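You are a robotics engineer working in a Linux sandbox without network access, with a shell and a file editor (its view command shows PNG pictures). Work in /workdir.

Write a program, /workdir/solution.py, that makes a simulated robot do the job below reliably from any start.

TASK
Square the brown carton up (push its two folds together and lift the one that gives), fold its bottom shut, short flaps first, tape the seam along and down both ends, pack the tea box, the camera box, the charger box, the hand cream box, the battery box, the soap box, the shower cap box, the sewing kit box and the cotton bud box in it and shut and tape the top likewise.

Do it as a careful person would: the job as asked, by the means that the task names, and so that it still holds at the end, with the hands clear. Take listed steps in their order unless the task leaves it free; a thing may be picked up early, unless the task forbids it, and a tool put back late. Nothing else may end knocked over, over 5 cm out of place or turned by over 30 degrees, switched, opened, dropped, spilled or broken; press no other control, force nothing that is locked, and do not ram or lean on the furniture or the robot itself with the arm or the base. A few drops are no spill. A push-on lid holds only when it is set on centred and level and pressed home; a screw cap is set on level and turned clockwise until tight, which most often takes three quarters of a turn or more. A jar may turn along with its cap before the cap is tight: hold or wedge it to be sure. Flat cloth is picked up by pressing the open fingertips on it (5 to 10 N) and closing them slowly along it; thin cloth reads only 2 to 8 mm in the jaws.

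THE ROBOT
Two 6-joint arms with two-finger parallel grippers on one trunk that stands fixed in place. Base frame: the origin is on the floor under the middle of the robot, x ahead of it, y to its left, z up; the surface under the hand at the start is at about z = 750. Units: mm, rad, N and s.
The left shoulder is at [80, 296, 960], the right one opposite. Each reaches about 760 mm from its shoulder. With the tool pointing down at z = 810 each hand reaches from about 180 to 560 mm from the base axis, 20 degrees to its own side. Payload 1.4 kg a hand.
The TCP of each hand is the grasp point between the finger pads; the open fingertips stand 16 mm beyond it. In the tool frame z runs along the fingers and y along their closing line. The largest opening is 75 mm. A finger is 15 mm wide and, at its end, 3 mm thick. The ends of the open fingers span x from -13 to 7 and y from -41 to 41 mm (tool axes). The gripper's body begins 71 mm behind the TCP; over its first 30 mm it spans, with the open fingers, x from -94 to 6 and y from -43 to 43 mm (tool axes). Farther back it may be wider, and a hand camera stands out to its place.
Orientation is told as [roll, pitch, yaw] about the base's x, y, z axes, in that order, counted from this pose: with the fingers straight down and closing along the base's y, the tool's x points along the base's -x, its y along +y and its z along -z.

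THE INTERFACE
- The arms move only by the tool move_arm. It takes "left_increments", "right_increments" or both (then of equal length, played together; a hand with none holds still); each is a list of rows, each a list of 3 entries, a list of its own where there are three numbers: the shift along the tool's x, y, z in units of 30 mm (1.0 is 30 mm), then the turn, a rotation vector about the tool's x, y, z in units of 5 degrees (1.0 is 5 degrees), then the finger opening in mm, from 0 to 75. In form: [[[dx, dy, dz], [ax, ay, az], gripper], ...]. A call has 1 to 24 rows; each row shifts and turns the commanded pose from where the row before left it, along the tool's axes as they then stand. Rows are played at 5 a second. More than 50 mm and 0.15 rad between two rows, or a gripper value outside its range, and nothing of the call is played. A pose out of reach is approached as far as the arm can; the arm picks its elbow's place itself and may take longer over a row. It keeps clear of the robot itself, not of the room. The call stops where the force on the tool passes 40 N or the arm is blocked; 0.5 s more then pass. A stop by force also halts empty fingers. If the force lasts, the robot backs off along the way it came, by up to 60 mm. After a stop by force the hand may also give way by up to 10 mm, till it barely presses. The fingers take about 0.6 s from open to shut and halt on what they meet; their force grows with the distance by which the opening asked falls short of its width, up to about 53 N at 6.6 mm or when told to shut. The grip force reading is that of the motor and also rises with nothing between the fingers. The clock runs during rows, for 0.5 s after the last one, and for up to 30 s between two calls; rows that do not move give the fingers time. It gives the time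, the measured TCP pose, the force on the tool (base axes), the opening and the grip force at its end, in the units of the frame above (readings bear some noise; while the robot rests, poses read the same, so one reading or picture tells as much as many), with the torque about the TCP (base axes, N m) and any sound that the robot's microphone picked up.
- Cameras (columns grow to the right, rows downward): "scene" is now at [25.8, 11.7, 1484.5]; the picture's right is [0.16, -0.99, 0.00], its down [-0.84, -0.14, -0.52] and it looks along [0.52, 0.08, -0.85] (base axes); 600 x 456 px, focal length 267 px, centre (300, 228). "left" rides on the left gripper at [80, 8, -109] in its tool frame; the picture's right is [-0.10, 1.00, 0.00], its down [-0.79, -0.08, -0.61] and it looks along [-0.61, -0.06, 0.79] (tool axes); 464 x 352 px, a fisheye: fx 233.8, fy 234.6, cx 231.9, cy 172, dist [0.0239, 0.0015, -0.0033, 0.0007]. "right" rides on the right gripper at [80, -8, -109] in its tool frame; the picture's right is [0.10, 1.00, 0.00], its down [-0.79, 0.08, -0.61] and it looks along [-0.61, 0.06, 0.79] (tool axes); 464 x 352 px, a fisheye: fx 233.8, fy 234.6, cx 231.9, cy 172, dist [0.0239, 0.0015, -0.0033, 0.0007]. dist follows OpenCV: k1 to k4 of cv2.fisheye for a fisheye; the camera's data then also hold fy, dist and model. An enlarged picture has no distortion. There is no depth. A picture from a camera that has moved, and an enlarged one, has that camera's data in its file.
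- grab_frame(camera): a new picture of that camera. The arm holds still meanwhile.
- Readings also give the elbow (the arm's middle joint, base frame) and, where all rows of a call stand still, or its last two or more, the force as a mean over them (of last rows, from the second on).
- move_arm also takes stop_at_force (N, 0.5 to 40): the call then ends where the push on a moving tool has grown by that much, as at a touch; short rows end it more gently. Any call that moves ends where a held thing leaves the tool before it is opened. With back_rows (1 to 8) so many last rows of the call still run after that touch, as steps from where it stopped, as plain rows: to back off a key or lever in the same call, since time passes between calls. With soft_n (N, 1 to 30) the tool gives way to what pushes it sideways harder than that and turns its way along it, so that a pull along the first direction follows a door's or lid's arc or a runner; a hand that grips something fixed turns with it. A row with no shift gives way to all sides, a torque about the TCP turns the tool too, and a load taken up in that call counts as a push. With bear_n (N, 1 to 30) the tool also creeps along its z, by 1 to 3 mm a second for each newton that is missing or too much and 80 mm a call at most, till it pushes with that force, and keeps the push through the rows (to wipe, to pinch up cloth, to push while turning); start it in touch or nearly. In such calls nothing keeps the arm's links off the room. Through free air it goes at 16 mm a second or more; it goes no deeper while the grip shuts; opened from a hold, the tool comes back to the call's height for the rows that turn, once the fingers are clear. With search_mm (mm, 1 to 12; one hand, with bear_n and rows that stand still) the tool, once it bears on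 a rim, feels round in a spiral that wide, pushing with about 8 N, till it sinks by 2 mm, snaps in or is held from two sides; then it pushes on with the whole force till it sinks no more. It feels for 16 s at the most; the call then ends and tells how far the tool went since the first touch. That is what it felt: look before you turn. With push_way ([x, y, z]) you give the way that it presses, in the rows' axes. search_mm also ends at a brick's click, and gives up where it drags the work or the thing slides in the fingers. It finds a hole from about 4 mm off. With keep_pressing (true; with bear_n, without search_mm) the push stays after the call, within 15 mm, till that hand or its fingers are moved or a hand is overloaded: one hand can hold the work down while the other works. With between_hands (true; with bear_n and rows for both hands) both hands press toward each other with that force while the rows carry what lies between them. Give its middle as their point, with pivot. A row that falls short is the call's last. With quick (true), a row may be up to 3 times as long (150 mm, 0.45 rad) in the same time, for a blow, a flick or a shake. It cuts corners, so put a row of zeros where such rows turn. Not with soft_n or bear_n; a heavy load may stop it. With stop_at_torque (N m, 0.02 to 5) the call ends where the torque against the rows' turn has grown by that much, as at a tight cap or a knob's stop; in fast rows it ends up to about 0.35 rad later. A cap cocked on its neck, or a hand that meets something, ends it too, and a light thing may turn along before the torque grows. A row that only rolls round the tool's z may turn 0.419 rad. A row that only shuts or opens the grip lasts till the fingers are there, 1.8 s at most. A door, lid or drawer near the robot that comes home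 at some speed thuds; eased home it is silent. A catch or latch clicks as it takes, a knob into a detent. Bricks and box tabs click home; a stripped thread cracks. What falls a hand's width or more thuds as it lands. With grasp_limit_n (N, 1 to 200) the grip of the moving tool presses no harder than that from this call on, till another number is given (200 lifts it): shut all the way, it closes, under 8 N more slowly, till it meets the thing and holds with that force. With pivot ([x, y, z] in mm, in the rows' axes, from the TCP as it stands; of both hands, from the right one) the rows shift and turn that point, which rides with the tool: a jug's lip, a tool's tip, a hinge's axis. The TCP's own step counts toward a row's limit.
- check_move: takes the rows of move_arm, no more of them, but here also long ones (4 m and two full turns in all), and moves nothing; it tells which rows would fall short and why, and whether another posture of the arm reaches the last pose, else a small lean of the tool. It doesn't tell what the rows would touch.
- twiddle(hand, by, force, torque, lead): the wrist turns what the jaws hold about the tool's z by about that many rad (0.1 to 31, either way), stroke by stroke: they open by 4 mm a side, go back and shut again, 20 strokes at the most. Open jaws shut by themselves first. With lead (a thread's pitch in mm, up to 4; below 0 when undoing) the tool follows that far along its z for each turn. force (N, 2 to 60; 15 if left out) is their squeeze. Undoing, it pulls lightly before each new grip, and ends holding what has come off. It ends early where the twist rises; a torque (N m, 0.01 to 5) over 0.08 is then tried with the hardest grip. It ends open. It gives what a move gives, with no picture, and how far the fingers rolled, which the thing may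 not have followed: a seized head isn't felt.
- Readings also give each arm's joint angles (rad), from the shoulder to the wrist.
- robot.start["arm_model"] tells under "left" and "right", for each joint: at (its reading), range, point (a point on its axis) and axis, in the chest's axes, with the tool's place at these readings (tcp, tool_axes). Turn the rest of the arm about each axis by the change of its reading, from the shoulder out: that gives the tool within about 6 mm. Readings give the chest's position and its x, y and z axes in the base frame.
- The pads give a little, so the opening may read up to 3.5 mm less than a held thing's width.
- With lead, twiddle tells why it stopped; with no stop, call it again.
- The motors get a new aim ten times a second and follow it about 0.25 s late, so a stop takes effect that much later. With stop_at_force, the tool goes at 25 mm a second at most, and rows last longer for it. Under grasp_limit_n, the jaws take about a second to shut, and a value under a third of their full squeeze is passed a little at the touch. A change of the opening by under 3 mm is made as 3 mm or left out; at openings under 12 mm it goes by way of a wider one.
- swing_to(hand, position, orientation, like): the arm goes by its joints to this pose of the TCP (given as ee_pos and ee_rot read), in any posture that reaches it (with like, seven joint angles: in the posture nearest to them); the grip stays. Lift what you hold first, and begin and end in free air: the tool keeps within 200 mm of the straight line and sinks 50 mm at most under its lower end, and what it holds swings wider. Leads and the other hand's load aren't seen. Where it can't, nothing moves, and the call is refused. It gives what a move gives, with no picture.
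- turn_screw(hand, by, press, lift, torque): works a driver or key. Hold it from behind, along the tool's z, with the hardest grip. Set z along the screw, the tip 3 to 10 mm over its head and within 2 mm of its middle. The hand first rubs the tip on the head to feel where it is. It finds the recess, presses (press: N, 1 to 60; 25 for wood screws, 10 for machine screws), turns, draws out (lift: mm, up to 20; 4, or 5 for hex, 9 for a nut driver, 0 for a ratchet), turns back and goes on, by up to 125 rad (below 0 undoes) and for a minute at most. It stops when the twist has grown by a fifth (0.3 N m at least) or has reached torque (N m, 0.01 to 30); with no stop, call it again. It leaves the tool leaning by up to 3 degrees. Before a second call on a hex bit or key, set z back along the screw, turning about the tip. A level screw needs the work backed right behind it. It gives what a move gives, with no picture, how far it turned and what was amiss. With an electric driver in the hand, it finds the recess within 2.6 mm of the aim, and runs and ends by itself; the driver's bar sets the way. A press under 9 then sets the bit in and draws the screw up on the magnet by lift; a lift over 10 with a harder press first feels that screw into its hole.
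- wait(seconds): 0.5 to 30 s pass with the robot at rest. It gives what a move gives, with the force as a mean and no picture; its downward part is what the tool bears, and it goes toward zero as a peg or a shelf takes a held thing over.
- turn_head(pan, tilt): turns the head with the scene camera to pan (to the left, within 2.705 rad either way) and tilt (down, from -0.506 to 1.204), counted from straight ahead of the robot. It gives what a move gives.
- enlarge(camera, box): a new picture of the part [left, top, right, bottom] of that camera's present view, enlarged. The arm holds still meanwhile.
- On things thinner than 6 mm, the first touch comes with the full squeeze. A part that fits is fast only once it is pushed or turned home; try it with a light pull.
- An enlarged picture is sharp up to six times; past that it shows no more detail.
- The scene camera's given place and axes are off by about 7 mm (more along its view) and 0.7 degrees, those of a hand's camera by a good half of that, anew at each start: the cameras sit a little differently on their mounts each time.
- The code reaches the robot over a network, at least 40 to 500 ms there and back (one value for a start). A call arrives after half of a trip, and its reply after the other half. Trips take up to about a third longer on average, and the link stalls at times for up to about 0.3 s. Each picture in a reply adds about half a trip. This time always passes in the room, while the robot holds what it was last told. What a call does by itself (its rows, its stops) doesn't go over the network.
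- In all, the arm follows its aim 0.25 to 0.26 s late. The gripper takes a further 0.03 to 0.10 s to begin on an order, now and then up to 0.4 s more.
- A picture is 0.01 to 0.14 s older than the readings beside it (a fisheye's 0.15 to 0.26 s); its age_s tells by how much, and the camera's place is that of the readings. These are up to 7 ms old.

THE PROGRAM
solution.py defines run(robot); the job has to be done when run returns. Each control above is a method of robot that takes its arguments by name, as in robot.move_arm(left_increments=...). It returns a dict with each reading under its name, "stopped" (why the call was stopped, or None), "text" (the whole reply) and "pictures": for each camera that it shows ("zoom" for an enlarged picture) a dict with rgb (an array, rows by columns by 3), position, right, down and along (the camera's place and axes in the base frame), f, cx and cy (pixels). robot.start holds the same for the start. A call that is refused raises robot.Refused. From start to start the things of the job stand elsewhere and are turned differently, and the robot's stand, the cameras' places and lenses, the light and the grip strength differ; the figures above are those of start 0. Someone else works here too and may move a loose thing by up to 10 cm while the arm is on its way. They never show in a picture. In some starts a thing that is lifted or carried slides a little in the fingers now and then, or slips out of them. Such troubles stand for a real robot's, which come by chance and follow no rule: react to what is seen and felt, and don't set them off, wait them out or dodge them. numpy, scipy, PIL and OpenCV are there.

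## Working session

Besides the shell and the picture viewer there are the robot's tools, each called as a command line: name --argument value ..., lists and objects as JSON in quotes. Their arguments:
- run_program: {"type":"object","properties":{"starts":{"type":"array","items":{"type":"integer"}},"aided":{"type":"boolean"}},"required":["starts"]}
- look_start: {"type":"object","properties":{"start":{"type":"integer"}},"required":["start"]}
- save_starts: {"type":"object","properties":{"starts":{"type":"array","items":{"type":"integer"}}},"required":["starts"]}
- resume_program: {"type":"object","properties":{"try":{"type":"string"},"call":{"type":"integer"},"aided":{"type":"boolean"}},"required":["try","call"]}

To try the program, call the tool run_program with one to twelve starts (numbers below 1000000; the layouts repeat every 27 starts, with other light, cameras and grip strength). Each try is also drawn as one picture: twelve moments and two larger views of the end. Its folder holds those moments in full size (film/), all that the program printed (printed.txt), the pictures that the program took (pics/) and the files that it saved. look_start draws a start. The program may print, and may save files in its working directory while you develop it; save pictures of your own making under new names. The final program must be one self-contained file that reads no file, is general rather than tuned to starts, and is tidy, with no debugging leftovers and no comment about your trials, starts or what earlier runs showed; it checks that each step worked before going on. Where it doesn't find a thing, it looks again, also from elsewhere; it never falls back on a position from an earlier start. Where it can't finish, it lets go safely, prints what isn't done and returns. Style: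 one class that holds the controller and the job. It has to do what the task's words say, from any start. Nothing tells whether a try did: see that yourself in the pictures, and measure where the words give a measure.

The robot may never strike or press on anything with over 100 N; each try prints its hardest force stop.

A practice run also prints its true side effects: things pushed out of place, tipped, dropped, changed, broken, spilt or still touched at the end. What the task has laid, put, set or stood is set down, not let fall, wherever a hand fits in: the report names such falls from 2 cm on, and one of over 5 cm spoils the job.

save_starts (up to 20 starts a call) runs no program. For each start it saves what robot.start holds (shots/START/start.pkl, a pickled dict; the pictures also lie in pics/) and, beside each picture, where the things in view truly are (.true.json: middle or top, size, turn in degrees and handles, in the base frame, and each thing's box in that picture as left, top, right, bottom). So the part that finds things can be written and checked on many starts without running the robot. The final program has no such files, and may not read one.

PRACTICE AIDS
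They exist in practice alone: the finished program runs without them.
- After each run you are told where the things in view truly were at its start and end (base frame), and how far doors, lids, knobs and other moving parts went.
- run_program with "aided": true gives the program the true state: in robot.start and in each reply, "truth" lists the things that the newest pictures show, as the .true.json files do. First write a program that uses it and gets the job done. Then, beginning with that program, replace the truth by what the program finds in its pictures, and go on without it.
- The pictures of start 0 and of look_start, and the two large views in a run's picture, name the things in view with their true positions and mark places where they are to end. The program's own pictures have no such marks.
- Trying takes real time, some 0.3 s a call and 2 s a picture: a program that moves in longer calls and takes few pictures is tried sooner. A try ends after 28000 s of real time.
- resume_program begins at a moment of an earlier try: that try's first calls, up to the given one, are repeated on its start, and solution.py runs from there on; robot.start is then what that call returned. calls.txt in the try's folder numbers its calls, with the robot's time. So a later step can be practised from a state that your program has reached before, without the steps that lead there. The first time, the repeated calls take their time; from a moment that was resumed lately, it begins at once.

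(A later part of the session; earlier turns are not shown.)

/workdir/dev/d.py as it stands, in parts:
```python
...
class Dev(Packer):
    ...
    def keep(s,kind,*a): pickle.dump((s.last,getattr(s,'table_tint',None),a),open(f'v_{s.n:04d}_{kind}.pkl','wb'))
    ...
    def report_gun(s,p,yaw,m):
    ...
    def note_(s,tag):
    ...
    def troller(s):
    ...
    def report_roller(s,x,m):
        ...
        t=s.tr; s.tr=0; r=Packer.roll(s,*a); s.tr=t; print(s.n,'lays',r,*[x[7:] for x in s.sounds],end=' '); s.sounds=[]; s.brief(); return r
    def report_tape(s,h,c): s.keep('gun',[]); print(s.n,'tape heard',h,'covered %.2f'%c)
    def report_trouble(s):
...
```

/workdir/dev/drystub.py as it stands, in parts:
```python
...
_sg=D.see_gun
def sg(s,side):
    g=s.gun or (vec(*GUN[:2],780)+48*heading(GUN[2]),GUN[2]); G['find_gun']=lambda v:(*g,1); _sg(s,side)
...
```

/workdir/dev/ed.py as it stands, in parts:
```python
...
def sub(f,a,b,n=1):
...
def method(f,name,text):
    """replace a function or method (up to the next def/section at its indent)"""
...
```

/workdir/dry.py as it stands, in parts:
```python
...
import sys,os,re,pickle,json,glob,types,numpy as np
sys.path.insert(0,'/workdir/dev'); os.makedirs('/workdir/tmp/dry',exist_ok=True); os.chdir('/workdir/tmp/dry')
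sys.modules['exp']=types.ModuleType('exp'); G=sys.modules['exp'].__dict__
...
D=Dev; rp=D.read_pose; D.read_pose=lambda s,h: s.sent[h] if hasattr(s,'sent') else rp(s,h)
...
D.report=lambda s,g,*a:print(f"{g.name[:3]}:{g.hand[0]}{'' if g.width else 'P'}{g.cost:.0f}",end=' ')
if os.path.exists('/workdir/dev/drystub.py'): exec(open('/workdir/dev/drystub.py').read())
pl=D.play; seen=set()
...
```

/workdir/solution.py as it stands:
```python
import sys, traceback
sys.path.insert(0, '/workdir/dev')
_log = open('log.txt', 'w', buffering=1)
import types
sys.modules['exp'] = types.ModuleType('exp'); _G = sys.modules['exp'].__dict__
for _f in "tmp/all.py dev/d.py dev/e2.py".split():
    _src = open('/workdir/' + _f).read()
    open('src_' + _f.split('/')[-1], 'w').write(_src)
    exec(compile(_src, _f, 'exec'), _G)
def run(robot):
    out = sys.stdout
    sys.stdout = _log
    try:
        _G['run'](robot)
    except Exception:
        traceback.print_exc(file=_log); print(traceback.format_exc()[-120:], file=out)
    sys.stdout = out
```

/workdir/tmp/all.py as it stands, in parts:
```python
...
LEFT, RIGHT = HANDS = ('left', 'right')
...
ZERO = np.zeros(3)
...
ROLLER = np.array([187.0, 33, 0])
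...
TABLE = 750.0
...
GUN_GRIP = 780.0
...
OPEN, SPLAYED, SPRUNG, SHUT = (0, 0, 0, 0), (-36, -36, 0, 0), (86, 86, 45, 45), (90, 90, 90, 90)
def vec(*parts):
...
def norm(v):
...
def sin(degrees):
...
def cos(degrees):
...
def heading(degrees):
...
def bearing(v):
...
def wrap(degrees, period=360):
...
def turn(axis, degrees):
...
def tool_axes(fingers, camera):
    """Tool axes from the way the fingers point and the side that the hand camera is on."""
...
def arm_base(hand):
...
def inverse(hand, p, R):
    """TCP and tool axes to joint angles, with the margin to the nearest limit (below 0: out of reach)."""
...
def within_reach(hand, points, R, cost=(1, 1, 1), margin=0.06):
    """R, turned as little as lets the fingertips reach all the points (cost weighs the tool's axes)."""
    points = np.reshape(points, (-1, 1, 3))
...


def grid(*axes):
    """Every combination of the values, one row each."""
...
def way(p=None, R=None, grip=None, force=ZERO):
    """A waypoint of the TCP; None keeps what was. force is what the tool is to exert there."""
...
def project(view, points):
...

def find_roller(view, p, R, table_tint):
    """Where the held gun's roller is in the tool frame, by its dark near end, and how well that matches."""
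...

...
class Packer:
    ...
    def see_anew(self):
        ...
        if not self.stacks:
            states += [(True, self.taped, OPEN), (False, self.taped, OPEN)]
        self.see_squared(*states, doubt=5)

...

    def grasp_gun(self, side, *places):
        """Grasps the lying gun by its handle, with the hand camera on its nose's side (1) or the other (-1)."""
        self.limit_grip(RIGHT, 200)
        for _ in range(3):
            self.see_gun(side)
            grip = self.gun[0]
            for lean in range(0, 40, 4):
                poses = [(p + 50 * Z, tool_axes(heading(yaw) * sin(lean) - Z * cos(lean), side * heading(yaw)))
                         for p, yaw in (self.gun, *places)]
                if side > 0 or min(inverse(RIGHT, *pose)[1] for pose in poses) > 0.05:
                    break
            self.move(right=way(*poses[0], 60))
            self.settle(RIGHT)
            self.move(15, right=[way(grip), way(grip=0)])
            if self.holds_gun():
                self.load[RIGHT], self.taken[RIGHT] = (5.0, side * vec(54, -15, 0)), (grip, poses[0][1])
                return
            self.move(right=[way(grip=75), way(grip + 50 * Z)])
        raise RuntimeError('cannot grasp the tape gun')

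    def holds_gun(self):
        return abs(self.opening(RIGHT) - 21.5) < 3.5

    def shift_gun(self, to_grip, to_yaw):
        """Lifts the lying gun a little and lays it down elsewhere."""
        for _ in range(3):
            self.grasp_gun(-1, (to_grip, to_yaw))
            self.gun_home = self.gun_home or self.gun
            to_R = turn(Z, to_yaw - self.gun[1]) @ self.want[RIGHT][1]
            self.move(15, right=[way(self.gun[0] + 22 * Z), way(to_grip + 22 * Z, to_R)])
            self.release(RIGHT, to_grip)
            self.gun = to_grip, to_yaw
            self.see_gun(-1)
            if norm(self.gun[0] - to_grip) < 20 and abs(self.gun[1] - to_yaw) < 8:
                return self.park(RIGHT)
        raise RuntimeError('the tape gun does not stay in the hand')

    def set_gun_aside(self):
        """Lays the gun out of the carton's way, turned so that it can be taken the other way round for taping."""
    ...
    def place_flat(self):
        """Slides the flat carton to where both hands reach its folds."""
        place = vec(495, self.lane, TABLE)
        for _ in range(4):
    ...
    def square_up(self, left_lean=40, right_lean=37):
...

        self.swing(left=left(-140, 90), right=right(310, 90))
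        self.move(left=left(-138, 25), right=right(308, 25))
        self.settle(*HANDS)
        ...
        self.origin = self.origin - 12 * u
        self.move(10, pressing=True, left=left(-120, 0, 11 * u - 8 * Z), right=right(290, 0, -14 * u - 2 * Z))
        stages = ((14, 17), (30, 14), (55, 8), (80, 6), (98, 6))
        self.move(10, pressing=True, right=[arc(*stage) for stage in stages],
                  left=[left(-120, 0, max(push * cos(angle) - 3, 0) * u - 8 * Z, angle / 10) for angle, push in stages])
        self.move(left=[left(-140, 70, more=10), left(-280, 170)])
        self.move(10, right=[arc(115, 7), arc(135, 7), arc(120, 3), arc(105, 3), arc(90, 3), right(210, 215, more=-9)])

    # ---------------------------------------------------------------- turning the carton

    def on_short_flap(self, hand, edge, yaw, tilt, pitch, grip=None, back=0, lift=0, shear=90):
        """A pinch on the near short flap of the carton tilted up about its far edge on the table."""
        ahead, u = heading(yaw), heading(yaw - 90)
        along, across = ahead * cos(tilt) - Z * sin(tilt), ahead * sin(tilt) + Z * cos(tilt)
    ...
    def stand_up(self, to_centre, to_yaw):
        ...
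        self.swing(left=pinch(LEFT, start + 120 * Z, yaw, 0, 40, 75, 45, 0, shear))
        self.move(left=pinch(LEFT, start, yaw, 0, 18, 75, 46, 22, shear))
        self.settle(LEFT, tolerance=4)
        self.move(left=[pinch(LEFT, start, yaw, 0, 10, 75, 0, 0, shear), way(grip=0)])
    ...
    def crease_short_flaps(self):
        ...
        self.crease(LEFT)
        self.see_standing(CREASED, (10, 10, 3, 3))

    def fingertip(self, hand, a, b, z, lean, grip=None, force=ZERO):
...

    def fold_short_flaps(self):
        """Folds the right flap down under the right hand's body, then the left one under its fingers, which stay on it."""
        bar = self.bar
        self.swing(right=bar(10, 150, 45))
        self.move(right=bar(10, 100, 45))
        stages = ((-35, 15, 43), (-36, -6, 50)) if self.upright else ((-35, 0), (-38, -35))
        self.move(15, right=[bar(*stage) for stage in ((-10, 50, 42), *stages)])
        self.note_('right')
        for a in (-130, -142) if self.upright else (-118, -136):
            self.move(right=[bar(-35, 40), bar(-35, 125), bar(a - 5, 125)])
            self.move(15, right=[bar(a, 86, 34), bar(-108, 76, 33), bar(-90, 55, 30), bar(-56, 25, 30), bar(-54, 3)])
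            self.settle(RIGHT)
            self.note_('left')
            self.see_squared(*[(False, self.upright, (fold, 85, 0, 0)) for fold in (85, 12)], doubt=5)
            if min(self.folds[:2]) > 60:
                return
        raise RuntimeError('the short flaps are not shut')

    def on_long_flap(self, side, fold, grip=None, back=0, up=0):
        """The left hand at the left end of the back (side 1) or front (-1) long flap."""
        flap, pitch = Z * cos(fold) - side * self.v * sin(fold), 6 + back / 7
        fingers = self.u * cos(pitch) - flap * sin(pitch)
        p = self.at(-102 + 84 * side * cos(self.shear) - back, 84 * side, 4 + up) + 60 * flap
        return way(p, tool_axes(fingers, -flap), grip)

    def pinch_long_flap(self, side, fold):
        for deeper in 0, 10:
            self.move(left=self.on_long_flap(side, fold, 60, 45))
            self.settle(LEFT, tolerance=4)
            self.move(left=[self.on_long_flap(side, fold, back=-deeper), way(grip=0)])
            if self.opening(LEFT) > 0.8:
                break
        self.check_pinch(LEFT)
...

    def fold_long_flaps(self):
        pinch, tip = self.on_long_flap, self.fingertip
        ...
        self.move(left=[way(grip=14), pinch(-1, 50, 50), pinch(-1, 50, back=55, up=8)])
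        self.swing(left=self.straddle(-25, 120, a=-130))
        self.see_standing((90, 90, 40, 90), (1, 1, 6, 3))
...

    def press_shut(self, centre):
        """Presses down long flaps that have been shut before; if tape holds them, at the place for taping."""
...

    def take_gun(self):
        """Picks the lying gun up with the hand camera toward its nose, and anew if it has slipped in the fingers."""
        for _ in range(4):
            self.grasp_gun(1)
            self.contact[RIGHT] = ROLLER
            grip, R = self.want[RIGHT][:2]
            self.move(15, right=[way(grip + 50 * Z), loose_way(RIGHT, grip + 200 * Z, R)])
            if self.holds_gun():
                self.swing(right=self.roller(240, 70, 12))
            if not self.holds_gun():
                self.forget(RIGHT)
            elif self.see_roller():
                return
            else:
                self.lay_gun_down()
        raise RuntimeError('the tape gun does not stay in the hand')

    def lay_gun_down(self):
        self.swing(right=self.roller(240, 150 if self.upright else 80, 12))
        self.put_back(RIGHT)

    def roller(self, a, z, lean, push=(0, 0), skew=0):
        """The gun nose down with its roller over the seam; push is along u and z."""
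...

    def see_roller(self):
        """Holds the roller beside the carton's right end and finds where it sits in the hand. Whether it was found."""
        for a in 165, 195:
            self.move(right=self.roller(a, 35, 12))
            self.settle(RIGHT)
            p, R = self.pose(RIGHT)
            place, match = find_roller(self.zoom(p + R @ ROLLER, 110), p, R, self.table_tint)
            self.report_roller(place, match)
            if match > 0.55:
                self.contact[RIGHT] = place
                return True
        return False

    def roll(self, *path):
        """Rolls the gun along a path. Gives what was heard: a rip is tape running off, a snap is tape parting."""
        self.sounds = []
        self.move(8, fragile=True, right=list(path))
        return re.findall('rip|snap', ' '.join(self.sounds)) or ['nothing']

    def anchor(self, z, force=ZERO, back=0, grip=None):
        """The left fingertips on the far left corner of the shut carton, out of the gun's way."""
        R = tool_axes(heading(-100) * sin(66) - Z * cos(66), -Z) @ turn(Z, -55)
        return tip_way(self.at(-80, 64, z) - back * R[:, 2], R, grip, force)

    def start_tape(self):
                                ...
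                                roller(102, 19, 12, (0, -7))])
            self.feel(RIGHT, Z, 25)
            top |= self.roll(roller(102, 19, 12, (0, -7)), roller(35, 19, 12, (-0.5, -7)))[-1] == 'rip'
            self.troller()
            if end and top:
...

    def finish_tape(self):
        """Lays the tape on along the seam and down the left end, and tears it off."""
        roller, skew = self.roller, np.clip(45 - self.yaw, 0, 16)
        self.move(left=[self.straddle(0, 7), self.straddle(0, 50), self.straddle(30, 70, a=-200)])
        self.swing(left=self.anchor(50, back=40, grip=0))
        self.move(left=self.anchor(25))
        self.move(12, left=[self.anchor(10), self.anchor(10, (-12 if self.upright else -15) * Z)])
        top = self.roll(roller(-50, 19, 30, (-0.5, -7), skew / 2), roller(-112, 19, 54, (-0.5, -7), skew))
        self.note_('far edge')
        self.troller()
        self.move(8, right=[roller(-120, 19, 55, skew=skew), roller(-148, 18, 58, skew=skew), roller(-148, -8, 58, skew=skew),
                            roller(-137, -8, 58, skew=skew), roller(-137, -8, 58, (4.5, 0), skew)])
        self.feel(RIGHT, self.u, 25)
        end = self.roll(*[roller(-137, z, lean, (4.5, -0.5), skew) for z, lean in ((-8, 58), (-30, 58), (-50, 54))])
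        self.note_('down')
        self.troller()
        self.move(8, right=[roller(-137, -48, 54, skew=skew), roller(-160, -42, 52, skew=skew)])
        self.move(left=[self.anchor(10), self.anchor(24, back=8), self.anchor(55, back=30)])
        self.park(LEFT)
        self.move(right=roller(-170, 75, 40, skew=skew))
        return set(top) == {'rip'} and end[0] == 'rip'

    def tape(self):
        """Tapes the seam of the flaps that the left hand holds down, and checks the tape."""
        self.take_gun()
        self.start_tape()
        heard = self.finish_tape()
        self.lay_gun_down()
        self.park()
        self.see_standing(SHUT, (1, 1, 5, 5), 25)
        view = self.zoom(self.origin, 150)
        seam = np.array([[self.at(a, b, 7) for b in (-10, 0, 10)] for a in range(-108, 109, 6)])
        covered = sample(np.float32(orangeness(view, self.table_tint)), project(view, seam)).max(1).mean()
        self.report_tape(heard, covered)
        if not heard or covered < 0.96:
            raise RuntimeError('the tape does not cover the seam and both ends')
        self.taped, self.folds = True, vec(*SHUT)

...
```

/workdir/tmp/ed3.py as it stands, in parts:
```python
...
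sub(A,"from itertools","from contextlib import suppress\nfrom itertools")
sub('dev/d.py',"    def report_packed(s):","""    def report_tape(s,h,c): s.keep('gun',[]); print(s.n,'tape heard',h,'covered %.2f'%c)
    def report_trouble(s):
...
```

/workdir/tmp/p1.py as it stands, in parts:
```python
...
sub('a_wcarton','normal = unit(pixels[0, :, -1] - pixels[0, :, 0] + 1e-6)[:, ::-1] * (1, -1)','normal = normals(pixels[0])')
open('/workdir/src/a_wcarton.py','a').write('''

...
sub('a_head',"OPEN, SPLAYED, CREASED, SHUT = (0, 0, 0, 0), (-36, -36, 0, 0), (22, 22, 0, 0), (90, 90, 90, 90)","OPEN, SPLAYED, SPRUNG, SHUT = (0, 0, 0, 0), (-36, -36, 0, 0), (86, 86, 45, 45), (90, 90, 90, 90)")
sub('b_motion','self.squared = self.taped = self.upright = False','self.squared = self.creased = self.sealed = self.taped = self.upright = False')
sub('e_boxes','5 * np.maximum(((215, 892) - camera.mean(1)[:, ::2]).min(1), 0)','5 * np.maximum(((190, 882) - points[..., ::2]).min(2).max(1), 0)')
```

```bash
cd /workdir && cat > tmp/p2.py <<'E'
import sys; sys.path.insert(0,'/workdir/dev')
from ed import *
method('a_xgun','find_roller','''def find_roller(view, guess, R, doubt, table_tint):
    """How far from a guess the held gun's roller is, by its dark near end, and how well that matches.

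    R are the hand's axes, and the rows of doubt are the shifts that are to be expected."""
    def score(tries, _):
        def share(*radii):
            points = np.concatenate([radius * heading(np.arange(0, 360, 20)) for radius in radii]) - 26 * Z
            return sample(dark, project(view, guess + tries[:, None] @ doubt + points @ R.T)).mean(1)
        return share(4, 8, 10) - 0.7 * share(17, 21) - 0.015 * norm(tries) ** 2

    grey, level = norm(view.sharp[..., :2] - table_tint) < 0.25, view.sharp[..., 2]
    dark = np.float32(grey & (level < np.percentile(level, 80) - 0.7))
    x, match = climb(score, np.zeros(len(doubt)), np.full(len(doubt), 1.1), 16, 200)
    return x @ doubt, match
''')
open('/workdir/src/a_wcarton.py','a').write('''

def end_is_taped(view, middle, yaw):
    """Whether a strip of another colour runs down the middle of the left wall, from a carton's shut end."""
    def colour(*across):
        return sample(view.sharp, project(view, middle + grid(across, (124,), range(-44, -8, 3)) @ turn(Z, -yaw)))

    difference = colour(-14, -8, -3, 3, 8, 14) - colour(-50, -42, -35, 35, 42, 50)
    return norm(difference.reshape(6, 3, 4, 3).mean((0, 2))).min() > 0.07
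''')
method('b_motion','feel','''    def correct(self, hand, shift):
        """Takes a hand to be that far from where it reads."""
        p, R = self.pose(hand)
        self.felt[hand] = self.felt[hand] + inverse(hand, p + shift, R)[0] - inverse(hand, p, R)[0]

    def feel(self, hand, normal, limit=15):
        """Corrects a hand's readings by the face that it presses on, which is where the hand is wanted."""
        self.correct(hand, normal * np.clip(self.miss(hand) @ normal, -limit, limit))
''')
J='d_job'
# ---- gun
method(J,'see_gun','''    def gun_side(self):
        """Whether the right hand reaches the lying gun with its camera on the nose's side (1) or the other (-1)."""
        grip, yaw = self.gun
        return -1 if abs(wrap(yaw - bearing(grip - arm_base(RIGHT)))) < 100 else 1

    def see_gun(self, side=0):
        """Finds the lying gun with the right hand's camera, at last from above it."""
        for attempt in range(6):
            if self.gun:
                grip, nose = self.gun[0], heading(self.gun[1])
                camera = nose * (side if side and not attempt else self.gun_side())
                self.swing(right=loose_way(RIGHT, grip + 150 * Z + 22 * (nose + camera), tool_axes(-Z, camera), 75))
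            else:
                self.park(RIGHT, aside=50 * attempt)
            grip, yaw, match = find_gun(self.look(RIGHT))
            self.report_gun(grip, yaw, match)
            expected, self.gun = self.gun, (grip, yaw) if match > 0.3 else None
            if expected and self.gun and self.gun_is_at(*expected, 30):
                return
        raise RuntimeError('cannot find the tape gun')

    def gun_is_at(self, grip, yaw, tolerance):
        return norm(self.gun[0] - grip) < tolerance and abs(wrap(self.gun[1] - yaw)) < tolerance / 2.3
''')
method(J,'grasp_gun','''    def grasp_gun(self, side, *places):
        """Grasps the lying gun's handle, the hand leaning no more than it must to reach these places. Whether it holds."""
        def axes(yaw, lean, tilt):
            return turn(Z, yaw) @ turn(X, tilt) @ tool_axes(X * sin(lean) - Z * cos(lean), side * X)

        def margin(slant):
            return min(0.05, *[inverse(RIGHT, p + 50 * Z, axes(yaw, *slant))[1] for p, yaw in (self.gun, *places)])

        slants = sorted(product(range(-24, 41, 4), range(-40, 41, 5)), key=lambda slant: np.abs(slant) @ (1, 6))
        grip, R = self.gun[0], axes(self.gun[1], *(max(slants, key=margin) if places else slants[0]))
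        self.limit_grip(RIGHT, 200)
        self.swing(right=loose_way(RIGHT, grip + 110 * Z, R, 60))
        self.move(right=way(grip + 50 * Z, R))
        self.settle(RIGHT)
        self.move(15, right=[way(grip), way(grip=0)])
        if 18 < self.opening(RIGHT) < 25 + 30 * abs(R[2, 1]):
            self.load[RIGHT], self.taken[RIGHT] = (5.0, side * vec(54, -15, 0)), (grip, R)
            return True
        self.move(right=[way(grip=75), way(grip + 50 * Z)])
        return False
''')
method(J,'shift_gun','''    def shift_gun(self, to_grip, to_yaw):
        """Lifts the lying gun a little and lays it down elsewhere."""
        for _ in range(5):
            self.see_gun()
            if self.gun_is_at(to_grip, to_yaw, 20):
                return self.park(RIGHT)
            self.gun_home = self.gun_home or self.gun
            if self.grasp_gun(self.gun_side(), (to_grip, to_yaw)):
                to_R = turn(Z, to_yaw - self.gun[1]) @ self.want[RIGHT][1]
                self.move(15, right=[way(self.gun[0] + 22 * Z), way(to_grip + 22 * Z, to_R)])
                self.release(RIGHT, to_grip)
                self.gun = to_grip, to_yaw
        raise RuntimeError('the tape gun does not stay in the hand')
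''')
method(J,'set_gun_aside','''    def gun_place(self):
        """Where the gun lies out of the carton's way, turned so that it can be taken the other way round for taping."""
        azimuth = np.degrees(np.arcsin((self.lane - 215) / 450))
        return np.r_[(arm_base(RIGHT) + 450 * heading(azimuth))[:2], GUN_GRIP], azimuth + 70

    def set_gun_aside(self):
        self.shift_gun(*self.gun_place())
''')
method(J,'take_gun','''    def take_gun(self):
        """Picks the lying gun up with the hand camera toward its nose, and anew if it has slipped in the fingers."""
        for _ in range(6):
            self.see_gun(1)
            if not self.gun_is_at(*self.gun_place(), 26):
                self.set_gun_aside()
                continue
            if not self.grasp_gun(1):
                continue
            self.contact[RIGHT] = ROLLER
            grip, R = self.want[RIGHT][:2]
            self.move(15, right=[way(grip + 50 * Z), loose_way(RIGHT, grip + 200 * Z, R)])
            if self.holds_gun():
                self.swing(right=self.roller(240, 70, 12))
            if not self.holds_gun():
                self.forget(RIGHT)
            elif self.see_roller():
                return
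            else:
                self.lay_gun_down()
        raise RuntimeError('the tape gun does not stay in the hand')
''')
# ---- squaring
sub(J,'place = vec(495, self.lane, TABLE)','place = vec(500, self.lane, TABLE)')
sub(J,'''        self.move(10, pressing=True, left=left(-120, 0, 11 * u - 8 * Z), right=right(290, 0, -14 * u - 2 * Z))
        stages = ((14, 17), (30, 14), (55, 8), (80, 6), (98, 6))
        self.move(10, pressing=True, right=[arc(*stage) for stage in stages],
                  left=[left(-120, 0, max(push * cos(angle) - 3, 0) * u - 8 * Z, angle / 10) for angle, push in stages])
''','''        self.move(10, pressing=True, left=left(-120, 0, 11 * u - 8 * Z), right=right(290, 0, -14 * u - 2 * Z))
        for more in 0, 3, 6:
            lift((14, 16 + more), (28, 19 + more))
            self.call('wait', seconds=1)
            lift((45, 14 + more))
            view = self.zoom(self.at(60, 0, 60), 250)
            top_wall = project(view, np.array([self.at(*point) for point in grid((15, 40, 70), (95, 110, 125), (125,))]))
            self.report_lift(view, top_wall)
            if sample(np.float32(brownness(view, self.table_tint)), top_wall).mean() > 0.4:
                break
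        lift((60, 9), (80, 6), (98, 6))
''')
sub(J,'''        self.swing(left=left(-140, 90), right=right(310, 90))
''','''        def lift(*stages):
            self.move(10, pressing=True, right=[arc(*stage) for stage in stages],
                      left=[left(-120, 0, max(push * cos(angle) - 4, 0) * u - 8 * Z, angle / 10) for angle, push in stages])

        self.swing(left=left(-140, 90), right=right(310, 90))
''')
sub(J,'''        self.move(left=pinch(LEFT, start, yaw, 0, 18, 75, 46, 22, shear))
''','''        self.move(left=pinch(LEFT, start, yaw, 0, 18, 75, np.clip(self.at(-121, -135, 0)[0] - 318, 24, 46), 22, shear))
''')
# ---- folding
sub(J,'''        self.see_standing(CREASED, (10, 10, 3, 3))
''','''        self.see_standing((20, 20, 0, 0), (10, 10, 3, 3))
        self.creased = True
''')
method(J,'bar','''    def bar(self, a, z, lean=36, push=0):
        """The right hand with the slope of its fingers about level, to press the short flaps down."""
        R = tool_axes(-self.u * sin(lean) - Z * cos(lean), -self.u)
        R = within_reach(RIGHT, self.at(a, -10, z), R, (1, 3, 1.2), 0.04)
        return tip_way(self.at(a, -16 - R @ vec(-70, 0, -80) @ self.v, z), R, 0, -push * Z)
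''')
method(J,'fold_short_flaps','''    def fold_short_flaps(self):
        """Folds the right flap down under the right hand's body, then the left one under its fingers, which stay on it."""
        bar, outside = self.bar, -130 if self.upright else -118
        stages = ((-35, 15, 43), (-36, -6, 50, 3)) if self.upright else ((-35, 0), (-38, -35, 36, 1))
        self.swing(right=bar(10, 150, 45))
        for a in outside, outside - 14:
            if self.folds[0] < 35 or self.folds[1] < 40:
                self.move(right=bar(10, 100, 45))
                self.settle(RIGHT, tolerance=4)
                self.move(15, right=[bar(*stage) for stage in ((-10, 50, 42), *stages)])
                self.call('wait', seconds=3)
                self.note_('right')
                self.move(right=bar(-35, 40))
            self.move(right=[bar(-35, 125), bar(a - 5, 125)])
            self.move(15, right=[bar(a, 86, 34), bar(-108, 76, 33), bar(-90, 50, 26), bar(-75, 30, 18)])
            self.see_standing((55, 50, 0, 0), (12, 12, 3, 3), 18)
            for shift in (0, 10) if self.folds[0] > 30 else ():
                self.move(15, right=[bar(shift - 50, 20, 18), bar(shift - 54, 3, 36, 4)])
                self.note_('left')
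                if self.miss(RIGHT)[2] > -16:
                    self.settle(RIGHT)
                    self.see_standing((85, 85, 0, 0), 5)
                    return self.check_folds(60, 60, -20, -20)
            self.move(right=[bar(-60, 40, 18), bar(-35, 125)])
            self.folds[1] = 0
        raise RuntimeError('the short flaps do not go down')

    def check_folds(self, *least):
        for name, fold, needed in zip(('left', 'right', 'front', 'back'), self.folds, least):
            if fold < needed:
                raise RuntimeError(f'the {name} flap is not shut')
''')
method(J,'on_long_flap','''    def on_long_flap(self, side, fold, grip=None, back=0, up=0, push=0):
        """The left hand at the left end of the back (side 1) or front (-1) long flap."""
        flap, pitch = Z * cos(fold) - side * self.v * sin(fold), 6 + back / 7
        fingers = self.u * cos(pitch) - flap * sin(pitch)
        p = self.at(-102 + 84 * side * cos(self.shear) - back, 84 * side, 4 + up) + 60 * flap
        return way(p, tool_axes(fingers, -flap), grip, -push * Z)
''')
method(J,'fold_long_flaps','''    def fold_back_flap(self, fold):
        """Folds the back flap over the short ones with the left hand, and leaves the right fingertips on it."""
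        pinch, tip = self.on_long_flap, self.fingertip
        self.swing(left=pinch(1, fold, 60, 70, 25))
        self.pinch_long_flap(1, fold)
        self.move(12, left=[pinch(1, max(angle, fold), push=2) for angle in (15, 30, 40)])
        self.note_('back 43')
        if norm(self.want[RIGHT][0] - self.origin) < 100:
            self.swing(30, right=[self.bar(-45, 70), self.bar(0, 130)])
        self.move(12, left=[pinch(1, 60, push=2), pinch(1, 72, push=2)])
        self.note_('back 76')
        down, *away = pinch(1, 80), pinch(1, 80, 34, up=12), pinch(1, 80, back=55, up=12)
        self.swing(right=tip(85, 20, 120))
        self.see_standing((80, 80, self.folds[2], 72), (4, 4, 3, 6), 18)
        self.check_folds(50, 50, -20, 50)
        self.move(15, right=[tip(70, 18, 60), tip(70, 18, 26)])
        self.move(15, left=down, right=tip(70, 18, 14, 6))
        self.note_('R on')
        self.move(left=away)
        self.note_('released')
        self.move(12, right=tip(70, 19, 7, 8))
        self.note_('back flat')

    def fold_front_flap(self, fold):
        """Folds the front flap with the left hand, and leaves its fingertips on both long flaps."""
        pinch = self.on_long_flap
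        self.move(left=pinch(-1, fold, 60, 55, 20))
        self.see_standing((90, 90, fold, 90), (1, 1, 3, 3))
        self.check_folds(70, 70, -20, 70)
        self.pinch_long_flap(-1, fold)
        self.move(12, left=[pinch(-1, max(angle, fold)) for angle in (15, 30, 45, 60, 76)])
        self.note_('front')
        self.swivel()
        self.note_('swivelled')
        self.move(left=[way(grip=14), pinch(-1, 50, 50), pinch(-1, 50, back=55, up=8)])
        self.swing(left=self.straddle(-25, 120, a=-130))
        self.see_standing((90, 90, 40, 90), (1, 1, 6, 3))
        self.move(left=self.straddle(-30, 75))
        self.move(12, left=[self.straddle(-57 + 60 * sin(angle), 4 + 60 * cos(angle), turn(self.u, -angle) @ self.v * push)
                            for angle, push in ((15, 0), (35, 0), (55, 1), (72, 2))] + [self.straddle(0, 7, -12 * Z)])
        self.move(right=[way(), self.shifted(RIGHT, 45 * Z, 14), self.fingertip(160, -40, 130)])
        self.park(RIGHT)

    def fold_long_flaps(self):
        front, back = self.folds[2:] * (self.folds[2:] > 12)
        if min(front, back) < 44:
            self.fold_back_flap(back)
            self.fold_front_flap(front)
        else:
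            self.swing(left=self.straddle(0, 120, grip=75))
            self.settle(LEFT)
            self.move(12, left=[self.straddle(0, 25, -5 * Z, grip=75), self.straddle(0, 7, -12 * Z)])
        self.see_standing(SHUT, (1, 1, 5, 5))
        self.check_folds(78, 78, 78, 78)
''')
method(J,'press_shut','')
method(J,'fingertip','''    def fingertip(self, a, b, z, push=0):
        """The right fingertips over the carton, the hand leaning out over its right end."""
        R = tool_axes(0.45 * self.v - self.u * sin(25) - Z * cos(25), 0.7 * self.u - self.v)
        return tip_way(self.at(a, b, z), within_reach(RIGHT, self.at(a, b, z), R), 0, -push * Z)
''')
method(J,'straddle','''    def straddle(self, b, z, force=ZERO, a=-75, grip=52):
        """The left hand's open fingertips, one for each long flap."""
        R = tool_axes(self.u * sin(35) - Z * cos(35), -self.u)
        return tip_way(self.at(a, b, z), within_reach(LEFT, self.at(a, b, z), R, (2, 1, 2), 0.04), grip, force)
''')
# ---- taping
method(J,'roller','''    def roller(self, a, z, lean, push=(0, 0), skew=0, b=0):
        """The gun nose down with its roller over the seam; push is along u and z."""
        u = heading(self.yaw - 90 + skew)
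        R = turn(u, -4) @ tool_axes(np.cross(Z, u), u * sin(lean) - Z * cos(lean))
        return way(self.at(a, b, z) - R @ self.contact[RIGHT], R, 0, push[0] * self.u + push[1] * Z)
''')
method(J,'see_roller','''    def see_roller(self):
        """Holds the roller beside the carton's right end and finds where it sits in the hand. Whether it was found."""
        for a in 165, 195:
            self.move(right=self.roller(a, 35, 12))
            self.settle(RIGHT)
            p, R = self.pose(RIGHT)
            guess = p + R @ ROLLER
            shift, match = find_roller(self.zoom(guess, 110), guess, R, (R * (5, 5, 12)).T, self.table_tint)
            self.report_roller(ROLLER + shift @ R, match)
            if match > 0.55:
                self.contact[RIGHT] = ROLLER + shift @ R
                return True
        return False

    def see_roller_on_top(self):
        """Corrects the right hand's readings by where the roller is seen to stand on the carton."""
        self.feel(RIGHT, Z, 25)
        p, R = self.pose(RIGHT)
        guess = p + R @ self.contact[RIGHT]
        shift, match = find_roller(self.zoom(guess, 110), guess, R, 9 * np.array([X, Y]), self.table_tint)
        self.report_roller(self.contact[RIGHT] + shift @ R, match)
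        if match > 0.5:
            self.correct(RIGHT, shift)
''')
sub(J,'''        return tip_way(self.at(-80, 64, z) - back * R[:, 2], R, grip, force)
''','''        p = self.at(-80, 64, z) - back * R[:, 2]
        return tip_way(p, within_reach(LEFT, p, R), grip, force)
''')
sub(J,'''            self.feel(RIGHT, Z, 25)
            top |= self.roll(roller(102, 19, 12, (0, -7)), roller(35, 19, 12, (-0.5, -7)))[-1] == 'rip'
''','''            self.see_roller_on_top()
            top |= self.roll(roller(102, 19, 12, (0, -7)), roller(35, 19, 12, (-0.5, -7)))[-1] == 'rip'
            self.sealed |= top
''')
method(J,'finish_tape','''    def finish_tape(self):
        """Lays the tape on along the seam and down the left end, and tears it off."""
        skew = np.clip(45 - self.yaw, 0, 16)

        def roller(a, z, lean, push=(0, 0), b=0):
            return self.roller(a, z, lean, push, skew * min(lean / 54, 1), b)

        self.move(left=[self.straddle(0, 7), self.straddle(0, 50), self.straddle(30, 70, a=-200)])
        self.swing(left=self.anchor(50, back=40, grip=0))
        self.move(left=self.anchor(25))
        self.move(12, left=[self.anchor(10), self.anchor(10, (-12 if self.upright else -15) * Z)])
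        for a, lean in (-25, 27), (-88, 50):
            self.roll(roller(a, 19, lean, (-0.5, -7)))
            self.see_roller_on_top()
        self.roll(roller(-110, 19, 54, (-0.5, -7)))
        self.note_('far edge')
        self.troller()
        self.move(8, right=[roller(-120, 19, 55), roller(-148, 18, 58)])
        for b in 0, -9, 9:
            self.move(8, right=[roller(-150, -8, 58, b=b), roller(-137, -8, 58, b=b), roller(-137, -8, 58, (4.5, 0), b)])
            self.feel(RIGHT, self.u, 25)
            heard = self.roll(*[roller(-137, z, lean, (4.5, -0.5), b) for z, lean in ((-8, 58), (-30, 58), (-50, 54))])
            self.note_('down')
            self.troller()
            self.move(8, right=[roller(-137, -48, 54, b=b), roller(-160, -42, 52)])
            if heard[0] == 'rip':
                break
        self.move(left=[self.anchor(10), self.anchor(24, back=8), self.anchor(55, back=30)])
        self.park(LEFT)
        self.move(right=self.roller(-170, 75, 40, skew=skew))
''')
method(J,'tape','''    def tape(self):
        """Tapes the seam of the flaps that the left hand holds down, and checks the tape."""
        self.take_gun()
        self.start_tape()
        self.finish_tape()
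        self.lay_gun_down()
        self.park()
        self.see_standing(SHUT, (1, 1, 5, 5), 25)
        view = self.zoom(self.origin, 150)
        covered, left_end = taped_share(view, self.table_tint, self.origin, self.yaw), end_is_taped(view, self.origin, self.yaw)
        self.report_tape(left_end, covered)
        if covered < 0.97 or not left_end:
            raise RuntimeError('the tape does not cover the seam and both ends')
        self.taped, self.creased, self.folds = True, False, vec(*SHUT)
''')
method(J,'close','''    def on_front_flap(self, fold, grip=None, back=0):
        """The right hand's pinch from above on the middle of the front flap."""
        Q = turn(self.u, -fold)
        R = Q @ tool_axes(-self.u * sin(15) - Z * cos(15), self.u)
        return loose_way(RIGHT, self.at(0, -84, 4) + Q @ ((62 + back) * Z), R, grip)

    def haul(self, centre, yaw):
        """Draws the open carton to a place by its front flap, which is bent out of the short flaps' way if they are up."""
        fold, pinch = self.folds[2], self.on_front_flap
        self.swing(right=[pinch(fold / 2, 55, 110), pinch(fold, 55, 60)])
        self.settle(RIGHT, tolerance=4)
        self.move(right=[pinch(fold), way(grip=0)])
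        self.check_pinch(RIGHT)
        if self.stacks and not self.creased:
            self.move(15, right=[pinch(angle) for angle in (-15, -30, -10)])
            self.folds[2] = fold = -3
        self.set_frame(np.r_[centre[:2], self.origin[2]], yaw)
        self.move(12, right=[pinch(fold), way(grip=34)])
        self.move(right=pinch(fold, back=70))
        self.rise(RIGHT)
        self.see_standing(self.folds, 5, 18)

    def close(self, centre, yaw):
        """Folds the open end shut at a place and tapes it, going on from how far that has got."""
        if self.lying or not self.creased:
            if self.stacks:
                self.haul(self.origin, self.yaw)
            self.erect(centre, yaw)
            self.crease_short_flaps()
        elif self.sealed:
            self.slide(centre + vec(-42, -28, 0), 29)
        elif self.folds[2] < 20 and (norm((self.origin - centre)[:2]) > 30 or abs(self.yaw - yaw) > 8):
            self.haul(centre, yaw)
        if max(self.folds[2:]) < 20:
            self.fold_short_flaps()
        self.fold_long_flaps()
        self.tape()
''')
E
python3 tmp/p2.py && python3 - <<'E'
import sys; sys.path.insert(0,'/workdir/dev')
from ed import *
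sub('dev/d.py','''    def report_tape(''','''    def report_lift(s,v,px): s.keep('gun',[]); print(s.n,'lifted %.2f'%sample(np.float32(brownness(v,s.table_tint)),px).mean())
    def report_tape(''')
open('/workdir/dev/drystub.py','a').write('''
G['other_folds']=lambda *a:None; G['end_is_taped']=lambda *a:True; G['taped_share']=lambda *a:1; D.report_lift=lambda *a:None
G['find_roller']=lambda *a:(ZERO,1); G['brownness']=lambda v,t:v.clear>-1
_op=D.opening; D.opening=lambda s,h: 21.5 if sys._getframe(1).f_code.co_name=='grasp_gun' else _op(s,h)
''')
sub('dev/drystub.py','def sg(s,side):','def sg(s,side=0):')
E
grep -n "fingertip(" src/*.py | cut -c1-150; dev/mk.sh tmp/all.py dev/d.py dev/e1.py; for i in 0 1 2; do python3 dry.py $i 2>&1 | tail -12 | cut -c1-200; done
```

```text
src/d_job.py:340:    def fingertip(self, a, b, z, push=0):
src/d_job.py:449:        self.move(right=[way(), self.shifted(RIGHT, 45 * Z, 14), self.fingertip(160, -40, 130)])
cam:l0 cha:l0 bat:l6 cot:r8 tea:l10 cot:l14   near crease 1361 right 0 cam fflap
  near fold_short_flaps 1401 right -23 wrist rflap
  near fold_short_flaps 1404 right -2 body rflap
  near fold_short_flaps 1409 right -2 body rflap
  near fold_back_flap 1458 right 5 body bflap
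  near swivel 1445 right -1 body fflap
  near fold_front_flap 1488 left 0 body fflap
  near fold_front_flap 1490 right -1 body fflap
  lean drag 1175 left [  0. -30.   0.]
tea:l0 cam:l6 cha:l5 han:l0 han:l6   lean way_in 2044 left [ -6. -18.   0.]
bat:l0 soa:l2 soa:l6 sho:l0 sew:l0 cot:l6 The carton is packed and taped.
dry ok
han:l0 soa:l0 sho:l11 bat:rP12 bat:r13 bat:l13 cot:r18 cot:l15   lean drag 1175 left [ -0. -18.   0.]
  near crease 1361 right 0 cam fflap
  near fold_short_flaps 1401 right -23 wrist rflap
  near fold_short_flaps 1404 right -2 body rflap
  near fold_short_flaps 1409 right -2 body rflap
  near fold_back_flap 1458 right 5 body bflap
  near swivel 1445 right -1 body fflap
  near fold_front_flap 1488 left 0 body fflap
  near fold_front_flap 1490 right -1 body fflap
tea:l0 cam:l0 cha:l14 cha:l0 han:l5   lean way_in 2044 left [ -6. -18.  -0.]
bat:l1 bat:l3 soa:l6 sho:l3 sho:l1 sew:l3 sew:l1 cot:l3 cot:l1 The carton is packed and taped.
dry ok
han:l0 soa:l0 cam:l3 sew:l10 sho:rP18 sho:r17 sho:l12 bat:r20 bat:l12   lean drag 1175 left [ -0. -24.   0.]
  near crease 1361 right 0 cam fflap
  near fold_short_flaps 1401 right -23 wrist rflap
  near fold_short_flaps 1404 right -2 body rflap
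  near fold_short_flaps 1409 right -2 body rflap
  near fold_back_flap 1458 right 5 body bflap
  near swivel 1445 right -1 body fflap
  near fold_front_flap 1488 left 0 body fflap
  near fold_front_flap 1490 right -1 body fflap
tea:l20 cam:l3 cam:l0 cha:l21 han:l14   lean way_in 2044 left [ -6. -18.  -0.]
bat:l1 bat:l0 soa:l14 sho:l6 sew:l8 sew:l0 The carton is packed and taped.
dry ok
```

```bash
cd /workdir && python3 - <<'E'
import sys; sys.path.insert(0,'/workdir/dev')
from ed import *
sub('c_look',"states += [(True, self.taped, OPEN), (False, self.taped, OPEN)]","states += [(True, self.taped, OPEN)] + [(False, True, OPEN), (False, False, SHUT)] * self.taped")
sub('c_look',"self.see_squared(*states, doubt=5)","self.see_squared(*dict.fromkeys(states), doubt=5)")
E
python3 dry.py 3 2>&1 | tail -2 | cut -c1-200
```

```text
bat:l0 soa:l1 soa:l0 sho:l11 sho:l6 sew:l4 cot:l15 cot:l4 The carton is packed and taped.
dry ok
```

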